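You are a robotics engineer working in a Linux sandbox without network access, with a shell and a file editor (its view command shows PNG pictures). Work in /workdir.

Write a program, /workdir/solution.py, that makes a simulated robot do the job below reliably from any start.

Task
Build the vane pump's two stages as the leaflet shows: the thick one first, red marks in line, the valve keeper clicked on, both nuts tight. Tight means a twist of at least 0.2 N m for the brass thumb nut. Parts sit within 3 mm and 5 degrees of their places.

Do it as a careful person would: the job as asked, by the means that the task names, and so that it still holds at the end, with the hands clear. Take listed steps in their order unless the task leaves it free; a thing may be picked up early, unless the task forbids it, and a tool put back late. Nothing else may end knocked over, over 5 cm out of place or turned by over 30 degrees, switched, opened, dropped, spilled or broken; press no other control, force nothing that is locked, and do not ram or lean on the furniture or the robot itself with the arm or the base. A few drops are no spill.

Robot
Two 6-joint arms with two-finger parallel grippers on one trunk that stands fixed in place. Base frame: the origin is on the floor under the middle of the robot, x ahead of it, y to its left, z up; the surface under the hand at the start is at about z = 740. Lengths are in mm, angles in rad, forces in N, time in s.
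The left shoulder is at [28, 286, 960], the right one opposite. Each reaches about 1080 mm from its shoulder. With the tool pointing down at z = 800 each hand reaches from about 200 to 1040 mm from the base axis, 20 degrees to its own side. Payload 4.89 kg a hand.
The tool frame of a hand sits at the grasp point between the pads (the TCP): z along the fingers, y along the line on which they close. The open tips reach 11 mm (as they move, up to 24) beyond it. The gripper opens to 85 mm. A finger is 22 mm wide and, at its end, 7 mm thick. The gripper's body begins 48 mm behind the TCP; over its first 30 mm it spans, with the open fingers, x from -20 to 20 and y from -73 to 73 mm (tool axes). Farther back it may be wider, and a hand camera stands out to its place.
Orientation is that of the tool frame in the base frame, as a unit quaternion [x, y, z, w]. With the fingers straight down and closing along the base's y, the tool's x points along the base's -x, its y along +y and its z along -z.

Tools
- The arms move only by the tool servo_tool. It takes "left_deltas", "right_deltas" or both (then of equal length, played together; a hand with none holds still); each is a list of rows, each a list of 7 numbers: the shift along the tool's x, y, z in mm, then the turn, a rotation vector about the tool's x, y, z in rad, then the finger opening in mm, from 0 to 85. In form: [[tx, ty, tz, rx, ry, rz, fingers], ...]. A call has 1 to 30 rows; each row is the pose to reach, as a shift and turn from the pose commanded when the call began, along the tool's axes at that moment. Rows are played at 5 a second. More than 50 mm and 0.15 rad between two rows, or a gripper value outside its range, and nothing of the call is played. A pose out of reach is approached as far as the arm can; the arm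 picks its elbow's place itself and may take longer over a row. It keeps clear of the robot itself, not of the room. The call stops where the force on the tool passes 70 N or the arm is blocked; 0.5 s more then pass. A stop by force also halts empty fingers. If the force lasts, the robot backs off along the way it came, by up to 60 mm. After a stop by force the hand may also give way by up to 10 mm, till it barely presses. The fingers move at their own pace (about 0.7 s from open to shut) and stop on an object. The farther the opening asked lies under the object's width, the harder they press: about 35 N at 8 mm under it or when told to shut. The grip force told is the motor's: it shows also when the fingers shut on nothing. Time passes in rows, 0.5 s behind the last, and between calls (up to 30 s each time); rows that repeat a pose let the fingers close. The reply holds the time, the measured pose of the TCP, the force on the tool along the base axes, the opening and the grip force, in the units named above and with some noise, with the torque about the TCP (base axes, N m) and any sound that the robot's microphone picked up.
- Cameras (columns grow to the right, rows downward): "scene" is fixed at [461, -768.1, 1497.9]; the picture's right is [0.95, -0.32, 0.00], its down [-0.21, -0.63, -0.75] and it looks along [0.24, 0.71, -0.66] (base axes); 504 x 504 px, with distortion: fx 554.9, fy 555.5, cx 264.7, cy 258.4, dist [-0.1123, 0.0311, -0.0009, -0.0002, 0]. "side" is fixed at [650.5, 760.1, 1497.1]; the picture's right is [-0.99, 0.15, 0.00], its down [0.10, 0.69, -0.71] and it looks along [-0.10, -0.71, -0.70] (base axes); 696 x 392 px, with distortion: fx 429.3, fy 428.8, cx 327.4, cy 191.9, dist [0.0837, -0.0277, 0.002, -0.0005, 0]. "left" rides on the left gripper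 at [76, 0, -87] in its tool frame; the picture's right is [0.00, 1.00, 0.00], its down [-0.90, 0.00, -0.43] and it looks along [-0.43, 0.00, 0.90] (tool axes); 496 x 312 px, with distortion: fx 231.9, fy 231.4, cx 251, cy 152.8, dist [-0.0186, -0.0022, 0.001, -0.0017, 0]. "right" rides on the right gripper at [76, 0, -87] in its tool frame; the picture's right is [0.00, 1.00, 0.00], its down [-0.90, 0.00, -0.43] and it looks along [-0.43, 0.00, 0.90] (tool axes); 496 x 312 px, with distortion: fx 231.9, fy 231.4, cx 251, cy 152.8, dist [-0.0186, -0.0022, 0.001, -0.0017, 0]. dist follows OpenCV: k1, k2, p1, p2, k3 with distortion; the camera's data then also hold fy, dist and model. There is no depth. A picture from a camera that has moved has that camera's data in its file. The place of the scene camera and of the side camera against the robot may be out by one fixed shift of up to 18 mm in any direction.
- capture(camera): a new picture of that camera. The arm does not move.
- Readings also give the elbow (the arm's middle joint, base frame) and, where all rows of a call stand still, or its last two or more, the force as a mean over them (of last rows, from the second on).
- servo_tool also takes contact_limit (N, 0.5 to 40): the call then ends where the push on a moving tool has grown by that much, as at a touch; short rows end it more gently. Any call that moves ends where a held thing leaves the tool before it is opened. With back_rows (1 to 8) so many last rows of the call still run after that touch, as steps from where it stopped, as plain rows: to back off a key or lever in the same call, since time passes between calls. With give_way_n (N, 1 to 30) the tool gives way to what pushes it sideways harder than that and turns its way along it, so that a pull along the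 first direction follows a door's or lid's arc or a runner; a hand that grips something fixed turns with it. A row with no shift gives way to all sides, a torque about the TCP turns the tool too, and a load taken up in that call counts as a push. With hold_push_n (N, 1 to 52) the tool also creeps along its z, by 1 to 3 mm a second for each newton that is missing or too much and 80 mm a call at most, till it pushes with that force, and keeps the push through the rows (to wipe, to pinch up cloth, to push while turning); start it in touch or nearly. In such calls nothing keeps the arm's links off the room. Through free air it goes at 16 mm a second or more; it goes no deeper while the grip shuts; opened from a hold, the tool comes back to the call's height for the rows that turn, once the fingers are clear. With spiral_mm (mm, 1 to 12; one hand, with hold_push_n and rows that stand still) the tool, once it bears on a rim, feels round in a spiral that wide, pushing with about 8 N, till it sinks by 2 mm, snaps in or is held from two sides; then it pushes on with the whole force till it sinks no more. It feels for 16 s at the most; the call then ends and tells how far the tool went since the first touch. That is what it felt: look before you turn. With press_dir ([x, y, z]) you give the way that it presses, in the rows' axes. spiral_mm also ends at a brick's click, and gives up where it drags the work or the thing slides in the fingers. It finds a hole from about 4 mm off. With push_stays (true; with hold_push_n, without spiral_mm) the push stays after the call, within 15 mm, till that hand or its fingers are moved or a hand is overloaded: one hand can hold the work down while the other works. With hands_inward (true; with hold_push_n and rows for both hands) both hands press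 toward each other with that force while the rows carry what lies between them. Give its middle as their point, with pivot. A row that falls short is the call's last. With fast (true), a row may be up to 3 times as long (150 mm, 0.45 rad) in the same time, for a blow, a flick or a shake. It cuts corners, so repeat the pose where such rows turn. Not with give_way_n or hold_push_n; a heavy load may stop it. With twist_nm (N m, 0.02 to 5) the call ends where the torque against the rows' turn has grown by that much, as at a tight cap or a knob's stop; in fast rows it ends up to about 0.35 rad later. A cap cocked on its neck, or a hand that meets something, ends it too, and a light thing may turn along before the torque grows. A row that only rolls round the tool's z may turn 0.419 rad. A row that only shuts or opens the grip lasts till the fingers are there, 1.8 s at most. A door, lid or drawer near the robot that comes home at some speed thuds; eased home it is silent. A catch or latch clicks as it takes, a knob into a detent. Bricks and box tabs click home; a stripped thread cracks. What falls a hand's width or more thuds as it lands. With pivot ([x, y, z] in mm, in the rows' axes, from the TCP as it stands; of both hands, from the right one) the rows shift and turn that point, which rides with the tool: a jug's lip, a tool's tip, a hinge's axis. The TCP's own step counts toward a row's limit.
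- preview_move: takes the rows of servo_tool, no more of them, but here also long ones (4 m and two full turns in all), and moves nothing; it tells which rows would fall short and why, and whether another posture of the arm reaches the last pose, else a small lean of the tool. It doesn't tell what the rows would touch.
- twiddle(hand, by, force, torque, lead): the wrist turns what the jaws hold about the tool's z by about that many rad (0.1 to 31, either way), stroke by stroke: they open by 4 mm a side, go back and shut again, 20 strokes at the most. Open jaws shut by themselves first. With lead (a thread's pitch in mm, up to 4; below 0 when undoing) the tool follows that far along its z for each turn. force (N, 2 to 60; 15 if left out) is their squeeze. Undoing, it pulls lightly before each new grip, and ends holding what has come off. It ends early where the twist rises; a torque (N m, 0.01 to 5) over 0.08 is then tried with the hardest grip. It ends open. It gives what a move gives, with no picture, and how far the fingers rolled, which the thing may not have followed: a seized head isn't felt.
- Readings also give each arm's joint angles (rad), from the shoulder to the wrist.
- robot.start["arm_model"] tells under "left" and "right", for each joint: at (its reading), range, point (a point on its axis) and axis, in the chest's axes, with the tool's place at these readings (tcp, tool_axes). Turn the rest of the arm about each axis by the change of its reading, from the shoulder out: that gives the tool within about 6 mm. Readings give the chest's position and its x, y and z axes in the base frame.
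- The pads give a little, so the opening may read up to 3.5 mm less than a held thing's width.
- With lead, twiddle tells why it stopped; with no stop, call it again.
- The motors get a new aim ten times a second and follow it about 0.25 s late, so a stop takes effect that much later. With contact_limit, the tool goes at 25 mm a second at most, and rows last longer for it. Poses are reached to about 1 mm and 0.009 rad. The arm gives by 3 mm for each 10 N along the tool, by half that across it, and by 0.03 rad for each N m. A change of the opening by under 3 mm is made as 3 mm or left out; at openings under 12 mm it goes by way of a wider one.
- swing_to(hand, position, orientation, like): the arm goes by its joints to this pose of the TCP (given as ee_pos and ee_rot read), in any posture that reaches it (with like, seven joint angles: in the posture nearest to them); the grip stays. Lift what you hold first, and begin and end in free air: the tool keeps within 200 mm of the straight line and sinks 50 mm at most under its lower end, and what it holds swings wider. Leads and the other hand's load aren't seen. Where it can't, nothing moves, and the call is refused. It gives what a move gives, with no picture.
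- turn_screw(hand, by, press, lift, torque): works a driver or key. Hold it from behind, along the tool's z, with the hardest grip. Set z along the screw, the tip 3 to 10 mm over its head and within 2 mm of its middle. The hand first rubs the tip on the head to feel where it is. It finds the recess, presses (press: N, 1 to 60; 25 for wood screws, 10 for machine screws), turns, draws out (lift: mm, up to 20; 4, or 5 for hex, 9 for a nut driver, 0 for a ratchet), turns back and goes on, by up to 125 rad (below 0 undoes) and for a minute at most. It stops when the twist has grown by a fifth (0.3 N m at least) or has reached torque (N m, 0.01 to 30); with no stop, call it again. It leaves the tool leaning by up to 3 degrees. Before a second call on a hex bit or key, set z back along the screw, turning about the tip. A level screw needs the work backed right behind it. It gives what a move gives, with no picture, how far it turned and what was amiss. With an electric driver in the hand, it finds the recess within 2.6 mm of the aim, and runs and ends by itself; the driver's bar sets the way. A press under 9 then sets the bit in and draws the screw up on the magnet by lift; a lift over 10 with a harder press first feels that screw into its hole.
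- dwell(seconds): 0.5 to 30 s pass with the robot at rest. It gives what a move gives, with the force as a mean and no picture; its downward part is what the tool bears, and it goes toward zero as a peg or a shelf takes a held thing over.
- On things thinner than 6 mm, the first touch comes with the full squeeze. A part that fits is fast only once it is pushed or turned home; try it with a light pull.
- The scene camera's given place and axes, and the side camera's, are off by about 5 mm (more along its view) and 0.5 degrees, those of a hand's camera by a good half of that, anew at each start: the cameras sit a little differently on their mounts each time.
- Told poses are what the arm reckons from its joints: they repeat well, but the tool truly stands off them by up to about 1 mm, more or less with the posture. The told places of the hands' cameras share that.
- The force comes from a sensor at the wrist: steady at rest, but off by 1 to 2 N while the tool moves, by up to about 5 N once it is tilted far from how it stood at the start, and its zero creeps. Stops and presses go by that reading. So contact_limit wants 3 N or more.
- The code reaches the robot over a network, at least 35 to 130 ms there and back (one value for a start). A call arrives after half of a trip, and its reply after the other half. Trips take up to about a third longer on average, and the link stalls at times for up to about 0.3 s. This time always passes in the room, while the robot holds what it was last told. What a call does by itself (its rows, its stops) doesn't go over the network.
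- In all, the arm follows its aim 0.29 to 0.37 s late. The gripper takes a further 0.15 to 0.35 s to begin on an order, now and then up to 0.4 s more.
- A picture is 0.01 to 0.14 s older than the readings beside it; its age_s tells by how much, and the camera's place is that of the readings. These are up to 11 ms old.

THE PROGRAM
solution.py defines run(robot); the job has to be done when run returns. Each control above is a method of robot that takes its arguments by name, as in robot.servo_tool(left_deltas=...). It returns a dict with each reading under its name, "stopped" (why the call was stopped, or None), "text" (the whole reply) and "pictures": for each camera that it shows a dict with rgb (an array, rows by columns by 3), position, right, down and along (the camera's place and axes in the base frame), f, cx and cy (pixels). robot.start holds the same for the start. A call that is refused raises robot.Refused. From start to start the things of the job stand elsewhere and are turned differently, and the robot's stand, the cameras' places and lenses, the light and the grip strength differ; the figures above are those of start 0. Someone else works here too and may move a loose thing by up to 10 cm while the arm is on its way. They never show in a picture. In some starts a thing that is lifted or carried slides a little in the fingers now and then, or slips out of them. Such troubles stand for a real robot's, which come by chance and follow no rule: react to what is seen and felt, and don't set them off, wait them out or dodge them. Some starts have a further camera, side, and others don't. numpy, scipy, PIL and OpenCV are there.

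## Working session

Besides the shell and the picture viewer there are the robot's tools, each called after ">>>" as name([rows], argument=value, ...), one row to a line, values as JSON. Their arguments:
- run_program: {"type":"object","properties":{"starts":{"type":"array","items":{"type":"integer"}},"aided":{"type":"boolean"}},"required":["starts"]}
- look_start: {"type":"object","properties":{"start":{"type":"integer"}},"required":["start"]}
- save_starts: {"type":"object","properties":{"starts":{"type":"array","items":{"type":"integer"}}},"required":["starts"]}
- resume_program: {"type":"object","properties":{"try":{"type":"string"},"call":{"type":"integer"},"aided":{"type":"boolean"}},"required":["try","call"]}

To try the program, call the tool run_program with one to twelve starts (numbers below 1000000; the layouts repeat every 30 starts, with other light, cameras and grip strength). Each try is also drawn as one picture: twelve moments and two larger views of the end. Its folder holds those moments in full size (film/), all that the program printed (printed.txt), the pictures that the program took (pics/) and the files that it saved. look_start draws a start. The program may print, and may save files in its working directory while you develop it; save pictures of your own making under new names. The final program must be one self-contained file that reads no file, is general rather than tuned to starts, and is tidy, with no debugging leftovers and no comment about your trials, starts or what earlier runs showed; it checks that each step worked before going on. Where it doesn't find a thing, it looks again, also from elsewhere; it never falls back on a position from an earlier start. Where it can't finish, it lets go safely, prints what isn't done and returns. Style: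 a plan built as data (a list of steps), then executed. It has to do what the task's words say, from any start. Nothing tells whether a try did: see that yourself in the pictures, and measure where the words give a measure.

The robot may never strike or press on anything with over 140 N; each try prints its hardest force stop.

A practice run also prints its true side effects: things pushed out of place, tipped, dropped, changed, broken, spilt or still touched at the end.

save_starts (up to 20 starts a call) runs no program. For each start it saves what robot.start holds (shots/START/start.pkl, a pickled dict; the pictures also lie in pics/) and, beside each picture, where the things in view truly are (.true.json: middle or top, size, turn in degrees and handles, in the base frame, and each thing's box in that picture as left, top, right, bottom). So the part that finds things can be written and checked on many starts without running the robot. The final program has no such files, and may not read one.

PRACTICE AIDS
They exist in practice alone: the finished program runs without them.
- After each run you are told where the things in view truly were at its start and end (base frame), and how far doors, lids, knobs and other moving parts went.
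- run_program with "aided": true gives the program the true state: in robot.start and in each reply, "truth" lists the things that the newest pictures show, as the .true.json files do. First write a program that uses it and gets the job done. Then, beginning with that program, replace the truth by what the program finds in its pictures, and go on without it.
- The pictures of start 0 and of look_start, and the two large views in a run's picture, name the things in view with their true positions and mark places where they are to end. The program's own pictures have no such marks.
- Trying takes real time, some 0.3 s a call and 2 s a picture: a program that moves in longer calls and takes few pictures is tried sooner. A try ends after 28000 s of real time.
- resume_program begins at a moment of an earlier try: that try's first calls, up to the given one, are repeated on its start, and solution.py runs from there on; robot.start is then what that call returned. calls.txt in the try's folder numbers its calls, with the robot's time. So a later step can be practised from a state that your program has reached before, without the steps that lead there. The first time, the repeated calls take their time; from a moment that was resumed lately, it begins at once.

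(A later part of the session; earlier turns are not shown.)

View /workdir/v/a.png

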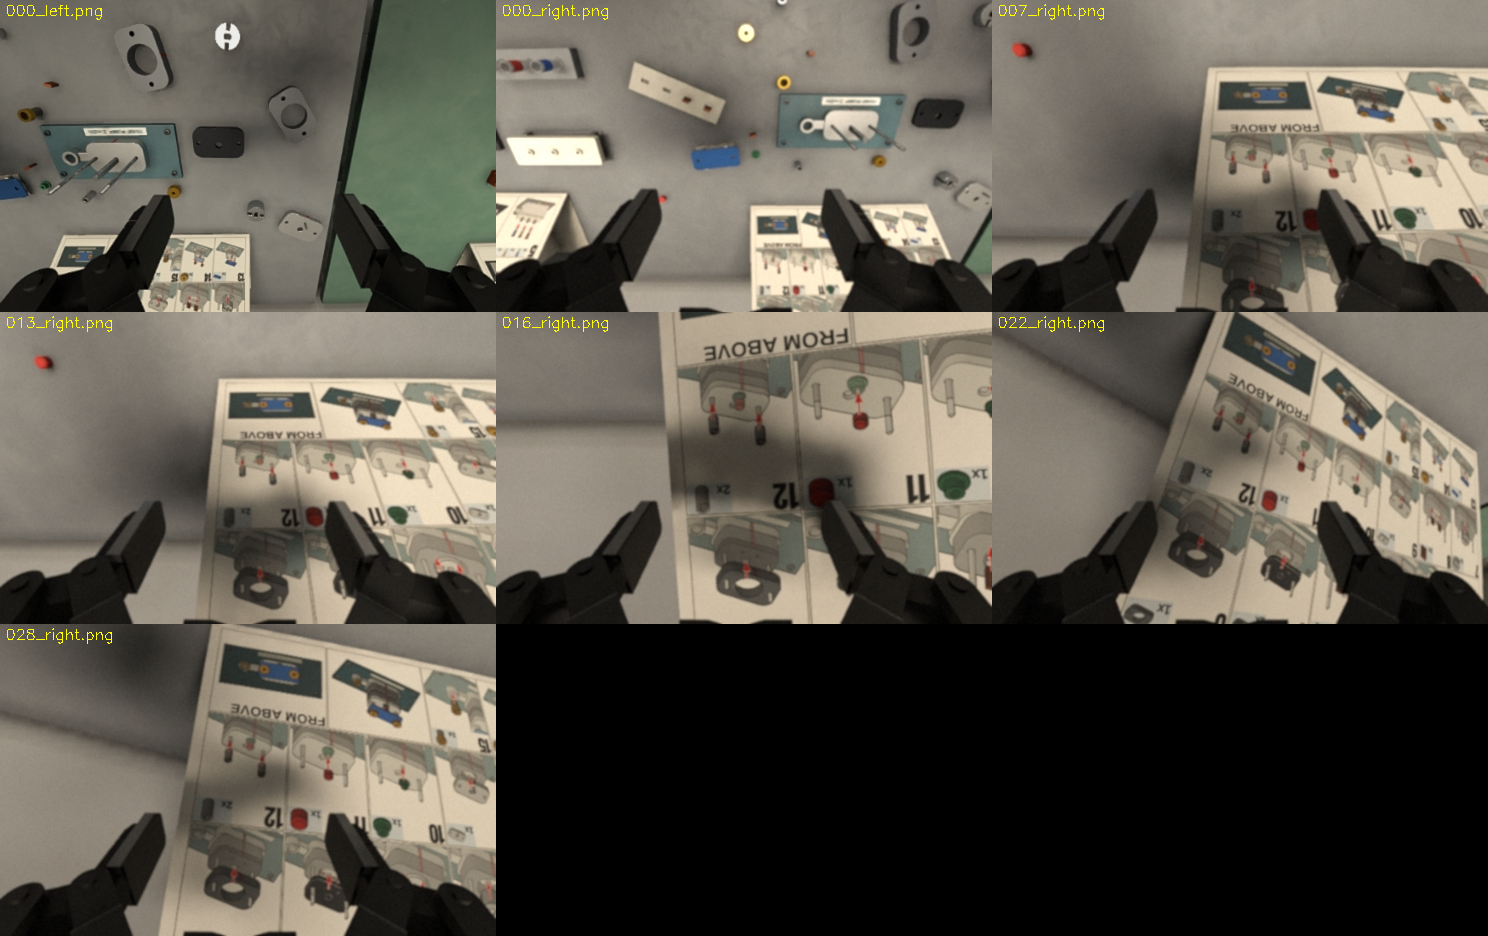

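>>> save_starts(starts=[94,200,201,202,203,204,205,206,207,208,209,210,211,212,213,214,215,216,217,218])

```text
shots/94: start.pkl, pics/000_scene.true.json, pics/000_right.true.json, pics/000_left.true.json, pics/000_side.true.json
shots/200: start.pkl, pics/000_scene.true.json, pics/000_right.true.json, pics/000_left.true.json, pics/000_side.true.json
shots/201: start.pkl, pics/000_scene.true.json, pics/000_right.true.json, pics/000_left.true.json, pics/000_side.true.json
shots/202: start.pkl, pics/000_scene.true.json, pics/000_right.true.json, pics/000_left.true.json, pics/000_side.true.json
shots/203: start.pkl, pics/000_scene.true.json, pics/000_right.true.json, pics/000_left.true.json, pics/000_side.true.json
shots/204: start.pkl, pics/000_scene.true.json, pics/000_right.true.json, pics/000_left.true.json, pics/000_side.true.json
shots/205: start.pkl, pics/000_scene.true.json, pics/000_right.true.json, pics/000_left.true.json, pics/000_side.true.json
shots/206: start.pkl, pics/000_scene.true.json, pics/000_right.true.json, pics/000_left.true.json, pics/000_side.true.json
shots/207: start.pkl, pics/000_scene.true.json, pics/000_right.true.json, pics/000_left.true.json, pics/000_side.true.json
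shots/208: start.pkl, pics/000_scene.true.json, pics/000_right.true.json, pics/000_left.true.json, pics/000_side.true.json
shots/209: start.pkl, pics/000_scene.true.json, pics/000_right.true.json, pics/000_left.true.json, pics/000_side.true.json
shots/210: start.pkl, pics/000_scene.true.json, pics/000_right.true.json, pics/000_left.true.json, pics/000_side.true.json
shots/211: start.pkl, pics/000_scene.true.json, pics/000_right.true.json, pics/000_left.true.json, pics/000_side.true.json
shots/212: start.pkl, pics/000_scene.true.json, pics/000_right.true.json, pics/000_left.true.json, pics/000_side.true.json
shots/213: start.pkl, pics/000_scene.true.json, pics/000_right.true.json, pics/000_left.true.json, pics/000_side.true.json
shots/214: start.pkl, pics/000_scene.true.json, pics/000_right.true.json, pics/000_left.true.json, pics/000_side.true.json
shots/215: start.pkl, pics/000_scene.true.json, pics/000_right.true.json, pics/000_left.true.json, pics/000_side.true.json
shots/216: start.pkl, pics/000_scene.true.json, pics/000_right.true.json, pics/000_left.true.json, pics/000_side.true.json
shots/217: start.pkl, pics/000_scene.true.json, pics/000_right.true.json, pics/000_left.true.json, pics/000_side.true.json
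shots/218: start.pkl, pics/000_scene.true.json, pics/000_right.true.json, pics/000_left.true.json, pics/000_side.true.json
```

```bash
cd /workdir; ls shots | tr '\n' ' '; ls shots/94 shots/94/pics
```

```text
0 1 10 11 12 13 14 15 16 17 18 19 2 20 200 201 202 203 204 205 206 207 208 209 21 210 211 212 213 214 215 216 217 218 22 23 24 25 26 27 28 29 3 4 5 6 7 8 9 94 shots/94:
pics
start.pkl

shots/94/pics:
000_left.json
000_left.png
000_left.true.json
000_right.json
000_right.png
000_right.true.json
000_scene.json
000_scene.png
000_scene.true.json
000_side.json
000_side.png
000_side.true.json
```

```bash
cd /workdir && ls && cat src/60_job.py
```

```text
audit.sh
cal.py
calib.pkl
dev.py
f.py
film.py
final.sh
fl.sh
hist.py
lib.py
log.txt
m1.py
m2.py
m3.py
m4.py
mk.sh
mkd.sh
mkr.sh
mkset.py
mksq.sh
mot.py
o1.txt
o2.txt
old
pics
reg.py
reg0.pkl
reg0b.pkl
reg1.pkl
replay.py
rt.py
runs
scene3.pkl
sets
shots
sm.sh
solution.py
sq.sh
src
st.py
st62.pkl
start0
t1.py
t10.py
t11.py
t12.py
t13.py
t14.py
t15.py
t16.py
t17.py
t18.py
t19.py
t2.py
t20.py
t21.py
t22.py
t23.py
t24.py
t25.py
t26.py
t27.py
t28.py
t29.py
t3.py
t30.py
t31.py
t32.py
t33.py
t34.py
t35.py
t36.py
t37.py
t38.py
t39.py
t4.py
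t40.py
t41.py
t42.py
t43.py
t44.py
t45.py
t46.py
t47.py
t48.py
t49.py
t5.py
t50.py
t51.py
t52.py
t53.py
t54.py
t55.py
t56.py
t57.py
t58.py
t59.py
t6.py
t60.py
t61.py
t62.py
t63.py
t64.py
t65.py
t66.py
t67.py
t68.py
t7.py
t8.py
t9.py
tidy1.py
upto.py
v


# ---------------------------------------------------------------- getting about

class Stuck(Exception):
    """The work can't go on."""


class Bench:
    """The two hands, what is known to stand on the table, and the ways round it."""

    def __init__(self, robot):
        self.robot = robot
        self.hands = [Hand(robot, side) for side in ("left", "right")]
        self.busy = self.hands[0]
        self.pump = self.leaflet = None
        self.holders, self.fitted, self.stock = [], [], []

    @property
    def fixtures(self):
        if not self.pump:
            return []
        return [self.pump, self.leaflet, Body(NEXT_WORKPLACE, self.pump.pose), *self.holders, *self.fitted]

    def wanted(self, kind):
        """How many parts of a kind are still to be fitted."""
        return sum(step.kind == kind for step in PLAN[len(self.fitted):])

    def obstacles(self, but=None):
        return self.fixtures + [part.body for part in self.stock if part is not but]

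    @property
    def decks(self):
        """The level faces on which a part may come to lie, each as a body of its own."""
        stack = [body for body in self.fitted if body.shape.radius > 40]
        loose = [part.body for part in self.stock if part.kind.shape.radius > 40 and part.body.pose[2, 2] > 0.99]
        return [Body(Shape((solid,)), body.pose) for body in (self.pump, *self.holders, *stack[-1:], *loose)
                for solid in body.shape.solids if min(solid.a, solid.b) > 7]

    def hands_for(self, place):
        """Both hands, first the one on whose side of the pump a place lies; near the middle, the one at work."""
        return self.hands if place[1] + 40 * self.busy.sign > self.pump.pose[1, 3] else self.hands[::-1]

    def clearance(self, hand, pose):
        """The tool's height at which the hand and its load pass over the loose parts and the studs."""
        shapes = (gripper(round(hand.opening)), hand.held) if hand.held else (gripper(85), jaws(0))
        points = carry(pose, np.vstack([shape.skin for shape in shapes]))
        over_pump = norm(points[:, :2] - self.pump.pose[:2, 3], axis=1) < 90 if self.pump else True
        return pose[2, 3] + (TABLE + np.where(over_pump, OVER_STUDS, 48 if hand.held else 88) - points[:, 2]).max()

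    def hop(self, hand, corners):
        """Poses through the corners, raised as far as what lies under them asks."""
        poses = corners[:1] + [pose for a, b in zip(corners, corners[1:]) for pose in hand.line(a, b, 35)]
        needs = np.array([self.clearance(hand, pose) for pose in poses])
        needs = np.maximum(needs[:-1], needs[1:])
        needs[0], needs[-1] = max(needs[0], corners[0][2, 3]), max(needs[-1], corners[-1][2, 3])
        heights = np.minimum(np.maximum.accumulate(needs), np.maximum.accumulate(needs[::-1])[::-1])
        way = [corners[0]]
        for start, end, height in zip(poses, poses[1:], heights):
            way += [at_height(start, height)] * int(abs(height - way[-1][2, 3]) > 6) + [at_height(end, height)]
        return way[1:]

    def route(self, hand, goal):
        """Up, across and down; with a detour where the leaflet is in the way or the arm can't follow."""
        detours = [[]]
        for back in (0, 80, -80, 160, 260):
            corners = [shift(-back) @ plumb(pose) for pose in (hand.pose, goal)]
            detours += [corners[:1], corners[1:], corners]

        def room(way):
            if any(not 230 < hand.posture(pose).stretch < 812 for pose in way[:-1]):
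                return -1
            return min([15] + [Body(gripper(85), pose).gap([self.leaflet], 15) for pose in way[1:-1] if self.leaflet])

        ways, rooms = [], []
        for detour in detours:
            ways.append(self.hop(hand, [hand.pose, *detour, goal]))
            rooms.append(room(ways[-1]))
            if rooms[-1] >= 15:
                break
        return ways[np.argmax(rooms)] + [goal]

    def park(self, hand):
        if apart(hand.pose, hand.rest)[0] > 20:
            hand.move(*self.route(hand, hand.rest))

    def travel(self, hand, goal, opening=None):
        """Brings a hand to a pose in free air, with the other one out of the way. Tells whether it got there."""
        self.park(next(other for other in self.hands if other is not hand))
        self.busy = hand
        for _ in range(2):
            low = self.clearance(hand, hand.pose) - hand.place[2]
            if opening is not None and abs(opening - hand.opening) > 3 and low > 0:
                hand.move(raised(hand.pose, low), rest=0)
            if not hand.move(*self.route(hand, goal), opening=opening, rest=2):
                break
            hand.move(raised(hand.pose, 40))
        return np.less(apart(hand.pose, goal), (4, 0.04)).all()

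    def can_stand(self, hand, pose):
        return hand.reaches(pose) and Body(gripper(85), pose).gap(self.fixtures, 12) >= 12

    def look_from(self, hand, pose):
        self.travel(hand, pose, 85)
        return hand.look()

    def can_see(self, hand, pose, points):
        """Whether the hand can stand at a pose and has most of the points in sight from there."""
        hidden = [body.hides(points + Z, carry(pose, CAMERA[:3, 3])) for body in self.fixtures]
        return np.any(hidden, axis=0).mean() < 0.25 and self.can_stand(hand, pose)


# ---------------------------------------------------------------- finding things

SEEN, SURE = 0.27, 0.35
HIGH_STANDS = [placed(0, 0, height, yaw) @ shift(*offset) @ DOWN for height in (90, 150)
               for yaw in (0, 0.8, -0.8, 1.6, -1.6) for offset in ((0, 65), (0, -65), (55, 0), (-70, 0))]
LOW_STANDS = [placed(0, 0, height, yaw) @ shift(80 - height) @ turn(-0.6 * Y) @ DOWN for height in (55, 90)
              for yaw in (-2.3, -0.8, 0.8, 2.3, 1.6, 0, -1.6)]


class Lookout(Bench):
    """Finds the pump and the loose parts."""

    def __init__(self, robot):
        super().__init__(robot)
        self.overview, self.blanks = [], []

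    def find_pump(self):
        """Finds the pump's base in the first pictures, or else from other places."""
        views = [View(hand, self.robot.start["pictures"][hand.side]) for hand in self.hands]
        for hand, x, y in ((None, 0, 0), *((hand, x, 120 * hand.sign) for x in (560, 700) for hand in self.hands)):
            if hand:
                views = [self.look_from(hand, shift(x, y, 1070) @ DOWN)]
            fits = [(match([view], body), body) for guess in search(views, PUMP, TABLE, (650, 0), (350, 450), 2)
                    for view in views for body in [refine([view], guess, reaches=(5, 4, 3, 2, 1.5))]]
            merit, pump = max(fits, key=lambda fit: fit[0])
            if merit > 0.33:
                self.pump = pump
                return self.find_leaflet(views)
        raise Stuck("the pump's base was not found")

    def find_leaflet(self, views):
        """Finds the leaflet, which stands behind the pump and has to be kept clear of."""
        margin = search(views, MARGIN, TABLE, carry(self.pump.pose, 200 * Y)[:2], (100, 200), 1)[0].pose
        if margin[:3, 1] @ self.pump.pose[:3, 1] < 0:
            margin = margin @ turn(np.pi * Z)
        self.leaflet = Body(LEAFLET, margin @ shift(0, -5) @ turn(-0.49 * X))

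    def calibrate(self, hand, first):
        """Learns the camera's mount from the pump's base, and makes the arms agree on where that is."""
        x, y = self.pump.pose[:2, 3]
        views = [self.look_from(hand, placed(x, y, TABLE + 175, yaw) @ turn(lean * Y) @ DOWN)
                 for yaw, lean in ((0, 0), (0, 0.45), (0, -0.6), (np.pi / 2, 0), (-np.pi / 2, 0))]
        seen = refine(views, self.pump, freedom((5 * X, 5 * Y, Z), (0.1 * Z,)),
                      reaches=(10, 8, 6, 4, 3, 2, 1.5, 1.5, 1.2), calibrate=True)
        if match(views, seen) < 0.4:
            raise Stuck(f"the {hand.side} camera does not show the pump's base well")
        if first:
            self.pump = Body(seen.shape, at_height(seen.pose, TABLE))
        hand.frame = self.pump.pose @ inv(seen.pose)
        hand.pose = views[-1].tool

    def survey(self, hand, ahead):
        """Views from a grid over the hand's side of the table; where the hand can't stand, from farther back."""
        x, y = self.pump.pose[:2, 3]
        rows, views = np.arange(x + ahead, 360, -140), []
        for index, aside in enumerate((110, 300) if hand.sign > 0 else (-60, -240, -420)):
            for row in rows[::-(-1) ** index]:
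                poses = (shift(row - back, y + aside, TABLE + 195) @ DOWN for back in (0, 30, 60))
                pose = next((pose for pose in poses if self.can_stand(hand, pose)), None)
                views += [] if pose is None else [self.look_from(hand, pose)]
        return views

    def get_ready(self):
        """Finds the pump, the leaflet, the loose parts and their holders."""
        self.find_pump()
        views = self.overview
        for hand in self.hands[::-1]:
            self.calibrate(hand, first=not views)
            views += self.survey(hand, 80)
        self.find_leaflet(views)
        middle, span = self.pump.pose[:2, 3] + (10, -50), (320, 540)
        self.holders = [part.body for part in take_stock(views, [VANE_BLOCK], [], self.fixtures, middle, span)[:1]]
        self.stock = take_stock(views, KINDS, self.decks[:1], self.fixtures, middle, span)
        self.holders += [Body(BAFFLE_REST, at_height(part.body.pose, TABLE)) for part in self.stock
                         if part.kind == BAFFLE and part.body.pose[2, 3] > TABLE + 12]
        log("holders", [b.pose[:3, 3] for b in self.holders], len(self.stock))

    def seek(self, kind, afresh=False):
        """Searches the table for parts of a kind, however they lie, and adds them to the stock.

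        It looks for what has changed since the overview; or afresh: from other places, with no place ruled out.
        """
        self.robot.note("everywhere", name=kind.name, afresh=afresh)
        if afresh:
            views = [view for hand in self.hands for view in self.survey(hand, 150)]
            self.blanks, taken = [], []
        else:
            earlier = self.overview[::1 if self.busy is self.overview[0].hand else -1]
            views = [self.look_from(view.hand, view.tool) for view in earlier]
            for view, before in zip(views, earlier):
                view.forget(before)
            taken = [part.body for part in self.stock if part.merit > SURE]
        for view in views:
            view.overlook([self.pump, *self.fitted])
        middle, span, least = self.pump.pose[:2, 3] + (-50, -50), (380, 600), 0.25 if afresh else 0.12
        seen = take_stock(views, [kind], self.decks, self.fixtures, middle, span, True, taken, least)
        seen = [part for part in seen if all(norm(part.body.middle - blank) > 10 for blank in self.blanks)][:4]
        log("seek", afresh, [(part.body.middle, round(part.merit, 2), tilt_of(part.body)) for part in seen], truth_all(kind))
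        self.stock += seen

    def look_at(self, body, count, stands=HIGH_STANDS, known=()):
        """Views of a body from different sides, as many as can be had."""
        views, points = [], body.face
        place = np.array([*body.middle[:2], points[:, 2].mean()])
        for hand, stand in itertools.product(self.hands_for(place), stands):
            pose = shift(*place) @ stand
            sight = unit(carry(pose, CAMERA[:3, 3]) - place)
            if all(norm(sight - unit(view.eye - place)) > 0.35 for view in views) and self.can_see(hand, pose, points):
                views.append(self.look_from(hand, pose))
                views[-1].overlook(known)
                if len(views) == count:
                    break
        return views

    def handicaps(self, part):
        """The kinds that a part may be. One whose parts are all known to be elsewhere is least likely."""
        handicaps = {part.kind: 0}
        for kind in KINDS:
            wanted = self.wanted(kind)
            known = sum(other.kind == kind and other.merit > SURE and not overlap(part.body, other.body)
                        for other in self.stock)
            if wanted and kind.colour == part.kind.colour and 0.7 < kind.shape.radius / part.kind.shape.radius < 1.4:
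                handicaps.setdefault(kind, 0.05 if known < wanted else 0.2)
        return handicaps

    def inspect(self, part):
        """Puts what really lies at a part's place into the stock in its stead. Returns it if it is of that kind."""
        self.stock = [other for other in self.stock if other is not part]
        self.robot.note("inspect", name=part.kind.name, pose=part.body.pose)
        handicaps, known = self.handicaps(part), [self.pump, *self.fitted]
        views = self.look_at(part.body, 3, HIGH_STANDS, known)
        seen, lead = identify(views, part, handicaps, self.decks, self.fixtures)
        log("inspect", seen.kind.name, round(seen.merit, 2), tilt_of(seen.body), seen.body.middle, "lead", round(lead, 2), truth_of(None, seen.kind, seen.body))
        unsure = lead < 0.1 or norm((seen.body.middle - part.body.middle)[:2]) > 15
        if unsure and seen.merit > 0.15 and seen.kind.shape.radius < 40:
            self.robot.note("closer", name=part.kind.name, pose=seen.body.pose)
            views += self.look_at(seen.body, 4, LOW_STANDS, known)
            seen, lead = identify(views, seen, handicaps, self.decks, self.fixtures)
            log("inspect", seen.kind.name, round(seen.merit, 2), tilt_of(seen.body), seen.body.middle, "closer", len(views) - 3, round(lead, 2), truth_of(None, seen.kind, seen.body))
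        if seen.kind == END_PLATE and abs(seen.body.pose[2, 2]) > 0.5:
            seen = by_its_pin(views, seen, self.fixtures)
            log("pin", tilt_of(seen.body))
        if seen.merit > SEEN:
            self.stock = [other for other in self.stock if other.kind.colour != seen.kind.colour
                          or other.kind not in handicaps or not overlap(seen.body, other.body)] + [seen]
            if seen.kind == part.kind:
                return seen
        self.blanks.append(part.body.middle)
        return None

    def find(self, kind):
        """A loose part of a kind, seen from close by. Where none is left, the table is searched."""
< truncated lines 379-630 >
...:3, 1], Z), goal[:3, 1]))
        over = part.body.skin[:, 2].max() - Body(jaws(round(hold.width)), goal).skin[:, 2].min()
        to_floor, over = over > np.ptp(part.body.skin[:, 2]) - 1, min(over, 15)
        if not self.travel(hand, shift(*up * (over + 28)) @ goal, hold.width + SPARE):
            self.misses.append(goal)
            return False
        self.robot.note("hover", name=kind.name, pose=hold.start)
        seen = judge([hand.look()], kind, Body(kind.shape, hold.start), self.fixtures,
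                     freedom((3 * X, 3 * Y)), (5, 3, 2, 1.5, 1.5))
        log("hover", round(seen.merit, 2), seen.body.middle - part.body.middle)
        if seen.merit < min(0.35, 0.7 * part.merit) or apart(seen.body.pose, hold.start)[0] > 3.5:
            self.misses.append(goal)
            return False
        planned, goal = goal, seen.body.pose @ hold.tool
        hand.move(shift(*up * (over + 4)) @ goal, rest=0)
        hand.move(raised(goal, -1.2 * to_floor), stride=5, contact_limit=4, rest=2)
        log("descent stopped" if apart(hand.pose, goal)[0] >= 2.5 else "descent", hand.place - goal[:3, 3], hand.force)
        if apart(hand.pose, goal)[0] < 2.5:
            hand.grip(hold.width - 9)
            log("grip", hand.opening, "dz", round(hand.place[2] - goal[2, 3], 1), hand.reply[hand.side + "_finger_force"], hand.force)
        if not hand.asked + 2 < hand.opening < hold.width + 3:
            self.misses.append(planned)
            hand.grip(hold.width + SPARE)
            hand.move(shift(*up * (over + 10)) @ hand.pose)
            return False
        held = inv(hold.tool)
        held[[0, 2], 3] = (inv(hand.pose) @ seen.body.pose)[[0, 2], 3]
        hand.held = Body(kind.shape, held)
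        self.stock.remove(part)
        hand.move(raised(hand.pose, 25), stride=10, rest=2)
        self.gauge(hand, kind)
        return True

    def gauge(self, hand, kind):
        """Sees how the part sits in the fingers. Returns the view."""
        self.robot.note("held", name=kind.name, H=hand.held.pose)
        view = hand.look()
        x, y, z = hand.pose[:3, :3].T
        play = freedom((x, 0.2 * y, 1.5 * Z), (0.02 * y, 0.005 * z))
        body = refine([view], hand.load, play, self.fixtures, (6, 4, 3, 2, 1.5, 1.5))
        held = inv(hand.pose) @ body.pose
        log("gauge", held[:3, 3] - hand.held.pose[:3, 3], np.degrees(turn_of(held @ inv(hand.held.pose))), round(match([view], body, self.fixtures), 2), truth_of(hand, kind, body))
        hand.held = Body(kind.shape, held)
        return view

    def put_down(self, hand, kind, pose):
        """Sets the held part on the table."""
        goal = pose @ inv(hand.held.pose)
        self.travel(hand, raised(goal, 14))
        hand.move(raised(goal, -3), stride=3, contact_limit=3.5)
        log("down", hand.place - goal[:3, 3], hand.force, hand.reply["stopped"])
        if kind.reversible and pose[2, 2] < -0.5:
            pose = pose @ shift(0, 0, kind.shape.height) @ DOWN
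        self.stock.append(Part(kind, Body(kind.shape, pose), 0.5))
        self.let_go(hand)

    def set_aside(self, hand, kind):
        """Sets the held part down as it is, on the nearest free place."""
        pose = self.free_place(hand, hand.load, inv(hand.held.pose), hand.opening, self.obstacles(), hand.place)
        self.put_down(hand, kind, pose)

    def let_go(self, hand):
        hand.held = None
        hand.grip(hand.opening + SPARE)
        hand.move(raised(hand.pose, 32), stride=16)

    def drag(self, part):
        """Draws a part that can't be gripped toward the open, if the finger tips get onto it."""
        hold = self.plan_dragging(part)
        hand, start, end = hold.hand, hold.start @ hold.tool, hold.end @ hold.tool
        log("DRAG", hand.side, round(hold.cost, 1), start[:3, 3], end[:3, 3], start[:3, 2].round(2).tolist())
        if hold.cost > HOPELESS or not self.travel(hand, raised(start, 30), 0):
            return
        if hand.move(raised(start, -6), stride=3, contact_limit=4):
            log("touched", hand.place - start[:3, 3], hand.force)
            hand.play(hand.line(hand.pose, at_height(end, hand.place[2]), 4), hold_push_n=8,
                      press_dir=(-hand.pose[2, :3]).tolist())
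            log("dragged", hand.place - end[:3, 3], hand.force, hand.reply["stopped"])
        hand.move(raised(hand.pose, 30), stride=10)

    def rotor_offset(self, view, held=()):
        """The move that takes the topmost rotor, which has play on its shaft, from its seat to where it is seen."""
        rotor = next(body for body in self.fitted[::-1] if body.shape.notches)
        others = [body for body in self.fixtures if body is not rotor and body.shape.radius > 40] + list(held)
        seen = refine([view], rotor, freedom((X, Y), (0.06 * Z,)), others, (3, 2, 1.5, 1.5, 1.2))
        return seen.pose @ inv(rotor.pose)

    def insert(self, hand, step, seat):
        """Brings the held part down its guide. Tells whether it got there."""
        for twist in (0, 0.012, -0.012, 0):
            target = seat @ turn(twist * Z)
            if not self.travel(hand, at_height(target, TABLE + OVER_STUDS) @ inv(hand.held.pose)):
                return False
            view = self.gauge(hand, step.kind)
            if step.kind in (LONG_VANE, SHORT_VANE):
                target = self.rotor_offset(view, [hand.load]) @ target
                log("slot", (inv(self.pump.pose) @ target)[:3, 3] - step.seat, round(np.degrees(yaw_of(inv(seat) @ target)), 1), truth_stage(step))
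            hand.move(at_height(target, TABLE + step.entry + 4) @ inv(hand.held.pose), stride=15)
            if self.lower(hand, raised(target, step.drop + step.short) @ inv(hand.held.pose), not step.drop):
                return True
        return False

    def lower(self, hand, goal, to_touch):
        """Lowers the held part gently, and feels for the way on where it bears on a rim. Tells whether it got down."""
        aim = goal
        for _ in range(3):
            hand.move(raised(aim, -2 * to_touch), stride=4, contact_limit=6)
            left = hand.place[2] - goal[2, 3]
            log("lower", bool(hand.reply["stopped"]), hand.place - goal[:3, 3], hand.force, heard(hand))
            if left < 1.5:
                return True
            hand.play([hand.pose] * 3, hold_push_n=10, spiral_mm=3, press_dir=(-hand.pose[2, :3]).tolist())
            log("spiral", hand.place - goal[:3, 3], hand.force, (hand.reply["stopped"] or "")[28:70])
            if hand.place[2] - goal[2, 3] < 1.5:
                if not to_touch:
                    hand.move(goal, rest=2)
                return True
            if hand.place[2] - goal[2, 3] > left - 1.5:
                break
            aim = at_height(hand.pose, goal[2, 3])
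        return False

    def sits(self, kind, seat, play=3):
        """Whether the part is seen on its seat, and no more than play over it."""
        self.robot.note("placed", name=kind.name, pose=seat)
        views = []
        for count, stands in ((2, HIGH_STANDS), (3, LOW_STANDS)):
            views += self.look_at(Body(kind.shape, seat), count, stands)
            bodies = (Body(kind.shape, raised(seat, height)) for height in (0, 4, 8, 12))
            seen = max((judge(views, kind, body, self.fixtures, freedom((X, Y, 2 * Z)), most=5) for body in bodies),
                       key=lambda seen: seen.merit)
            off = seen.body.pose[:3, 3] - seat[:3, 3]
            log("placed", len(views), off, round(seen.merit, 2), truth_of(None, kind, Body(kind.shape, seat)))
            if seen.merit > 0.25 and norm(off[:2]) < 3 and abs(off[2]) < play:
                return True
        return False

    def poise(self, poses, width, opening):
        """Brings a hand over the easiest of some tool poses on the pump. Returns the hand and that pose."""
        ways = sorted(itertools.product(self.hands, poses), key=lambda way:
                      self.hand_cost(way[0], way[1][:3, 3]) + self.effort(*way, width, self.obstacles()))
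        for hand, goal in ways[:4]:
            if self.travel(hand, raised(goal, 40), opening):
                return hand, goal
        raise Stuck("no hand got over the pump")

    def nudge(self, axis, angle):
        """Sets the edges of the finger tips lightly onto the two vanes and twists them about the rotor's axis."""
        hand, goal = self.poise([axis @ pinch((0, 0, 0), lean, 21) @ shift(-11) for lean in (-0.9, -0.8, -0.7)], 21, 21)
        hand.move(raised(goal, 6), stride=15, rest=2)
        hand.move(raised(goal, -4), stride=2, contact_limit=3)
        touching = at_height(goal, max(hand.place[2] - 2, goal[2, 3] - 4))
        log("nudge", hand.side, round(angle, 2), round(hand.place[2] - goal[2, 3], 1), goal[:3, 2].round(2).tolist())
        hand.move(touching, nudged(touching, np.r_[0, 0, 0, angle * Z], axis[:3, 3]), rest=3)
        hand.move(raised(hand.pose, 10), stride=5, rest=0)

    def square(self, step, seat):
        """Looks at the rotor and its vanes from straight above, and nudges them until they stand straight."""
        axis = self.pump.pose @ placed(0, SHAFT_Y, step.entry - 1, np.pi / 2)
        stands = [axis @ turn(yaw * Z) @ shift(CAMERA[0, 3], 0, 31) @ DOWN for yaw in (0.3, -0.3, 0.7, -0.7)]
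        vanes = self.fitted[-1], Body(step.kind.shape, seat)
        for limit in np.radians(np.linspace(3.2, 4.6, 15)):
            hands = sorted(self.hands, key=lambda hand: hand is not self.busy)
            view = self.look_from(*max(itertools.product(hands, stands), key=lambda stand: self.can_stand(*stand)))
            skews = [yaw_of(self.rotor_offset(view)), *(slant(view, vane) for vane in vanes)]
            log("skews", np.degrees(skews), truth_stage(step))
            worst = max(skews, key=abs)
            if abs(worst) < limit:
                return
            self.nudge(axis, np.clip(-2 * worst, -0.16, 0.16))
        raise Stuck(f"a {step.kind.name} does not stand straight")

    def click(self, step, seat):
        """Presses the keeper home with the shut fingers."""
        tool = pinch(step.kind.shape.height * Z, 0, 0)
        hand, goal = self.poise([seat @ spin @ tool for spin in step.kind.alike], 0, 0)
        hand.move(raised(goal, 12), stride=15, rest=2)
        hand.move(raised(goal, -2), stride=3, contact_limit=4)
        clicked = any("snap" in hand.play([hand.pose] * 6, hold_push_n=force)["text"] for force in (30, 36, 44))
        log("press", clicked, hand.place - goal[:3, 3])
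        hand.move(raised(hand.pose, 30), stride=10)
        if not clicked:
            raise Stuck("the valve keeper did not click")

    def twist(self, hand, by, torque):
        """Turns the nut between the fingers by that much at most. Tells whether the torque was reached."""
        reply = hand.read(self.robot.twiddle(hand=hand.side, by=by, lead=PITCH, torque=torque))
        hand.asked = min(hand.opening, 85)
        log("twiddle", torque, reply["fingers rolled"], reply["stopped"], hand.place, heard(hand))
        return "torque" in (reply["stopped"] or "")

    def tighten(self, step, seat):
        """Runs the nut down its stud until it is tight, and a little more to be safe."""
        grip = GRIPS[step.kind]
        tool = pinch((grip.tips + step.short) * Z, 0, grip.width)
        hand, goal = self.poise([seat @ spin @ tool for spin in step.kind.alike], grip.width, grip.width + 10)
        hand.move(raised(goal, 20), stride=10, rest=2)
        hand.move(goal, stride=5, contact_limit=8)
        tight = any(self.twist(hand, 31, TIGHT) for _ in range(8))
        if tight:
            self.twist(hand, 1, FIRM)
        hand.move(raised(hand.pose, 32), stride=16)
        if not (tight and self.sits(step.kind, seat)):
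            raise Stuck("a thumb nut did not get tight")

    def attempt(self, part, hold, step):
        """Moves a part as planned. Tells whether it is then on its seat; if it is lost, it is looked for."""
        hand, kind = hold.hand, part.kind
        try:
            if not self.pick_up(part, hold):
                return False
            if not hold.to_seat:
                self.put_down(hand, kind, hold.end)
                return False
            if not self.insert(hand, step, hold.end):
                self.set_aside(hand, kind)
                return False
        except Slipped:
            print(f"The {kind.name} slipped out of the fingers.")
            self.blanks = []
            log("SLIPPED", hand.place)
        over_seat = hold.to_seat and norm((hand.place - hold.end[:3, 3])[:2]) < 45
        self.let_go(hand)
        if over_seat and self.sits(kind, raised(hold.end, step.short), 5):
            return True
        if not self.inspect(part):
            self.seek(kind)
        return False

    def fit(self, step):
        """Brings a part to its seat. One that has moved, fallen or slipped is found and taken anew."""
        self.blanks, self.misses = [], []
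        for _ in range(20):
            part = self.find(step.kind)
            hold = self.plan(part, step)
            if neighbour := self.in_the_way(part, hold):
                log("IN THE WAY", neighbour.kind.name)
                part = self.inspect(neighbour)
                if part is None:
                    continue
                hold = self.plan_righting(part)
            if hold.cost > HOPELESS or sum(norm(miss[:2, 3] - part.body.middle[:2]) < 45 for miss in self.misses) > 4:
                log("NO HOLD")
                self.drag(part)
                self.misses = []
                self.stock.remove(part)
                self.blanks.append(part.body.middle)
            elif self.attempt(part, hold, step):
                break
        else:
            raise Stuck(f"the {step.kind.name} did not go in")
        if step.finish:
            getattr(self, step.finish)(step, hold.end)
        self.fitted.append(Body(step.kind.shape, hold.end))
        self.stock = [part for part in self.stock if self.wanted(part.kind)]

    def withdraw(self):
        """Sets down what a hand still holds and takes both hands away."""
        for hand in self.hands:
            with suppress(Stuck, Slipped, self.robot.Refused):
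                if hand.held:
                    self.set_aside(hand, PLAN[len(self.fitted)].kind)
            with suppress(Slipped, self.robot.Refused):
                self.park(hand)


def run(robot):
    """Does the job, or as much of it as can be done, and leaves the hands clear."""
    builder = Builder(robot)
    try:
        builder.get_ready()
        for step in PLAN:
            log("=====", step.kind.name, "call", robot.n)
            builder.fit(step)
        print("The pump is built.")
    except Exception as trouble:
        log("TRACE", __import__("traceback").format_exc())
        left = ", ".join(step.kind.name for step in PLAN[len(builder.fitted):])
        print(f"Stopped ({type(trouble).__name__}): {trouble}. Not fitted: {left}.")
    builder.withdraw()
```

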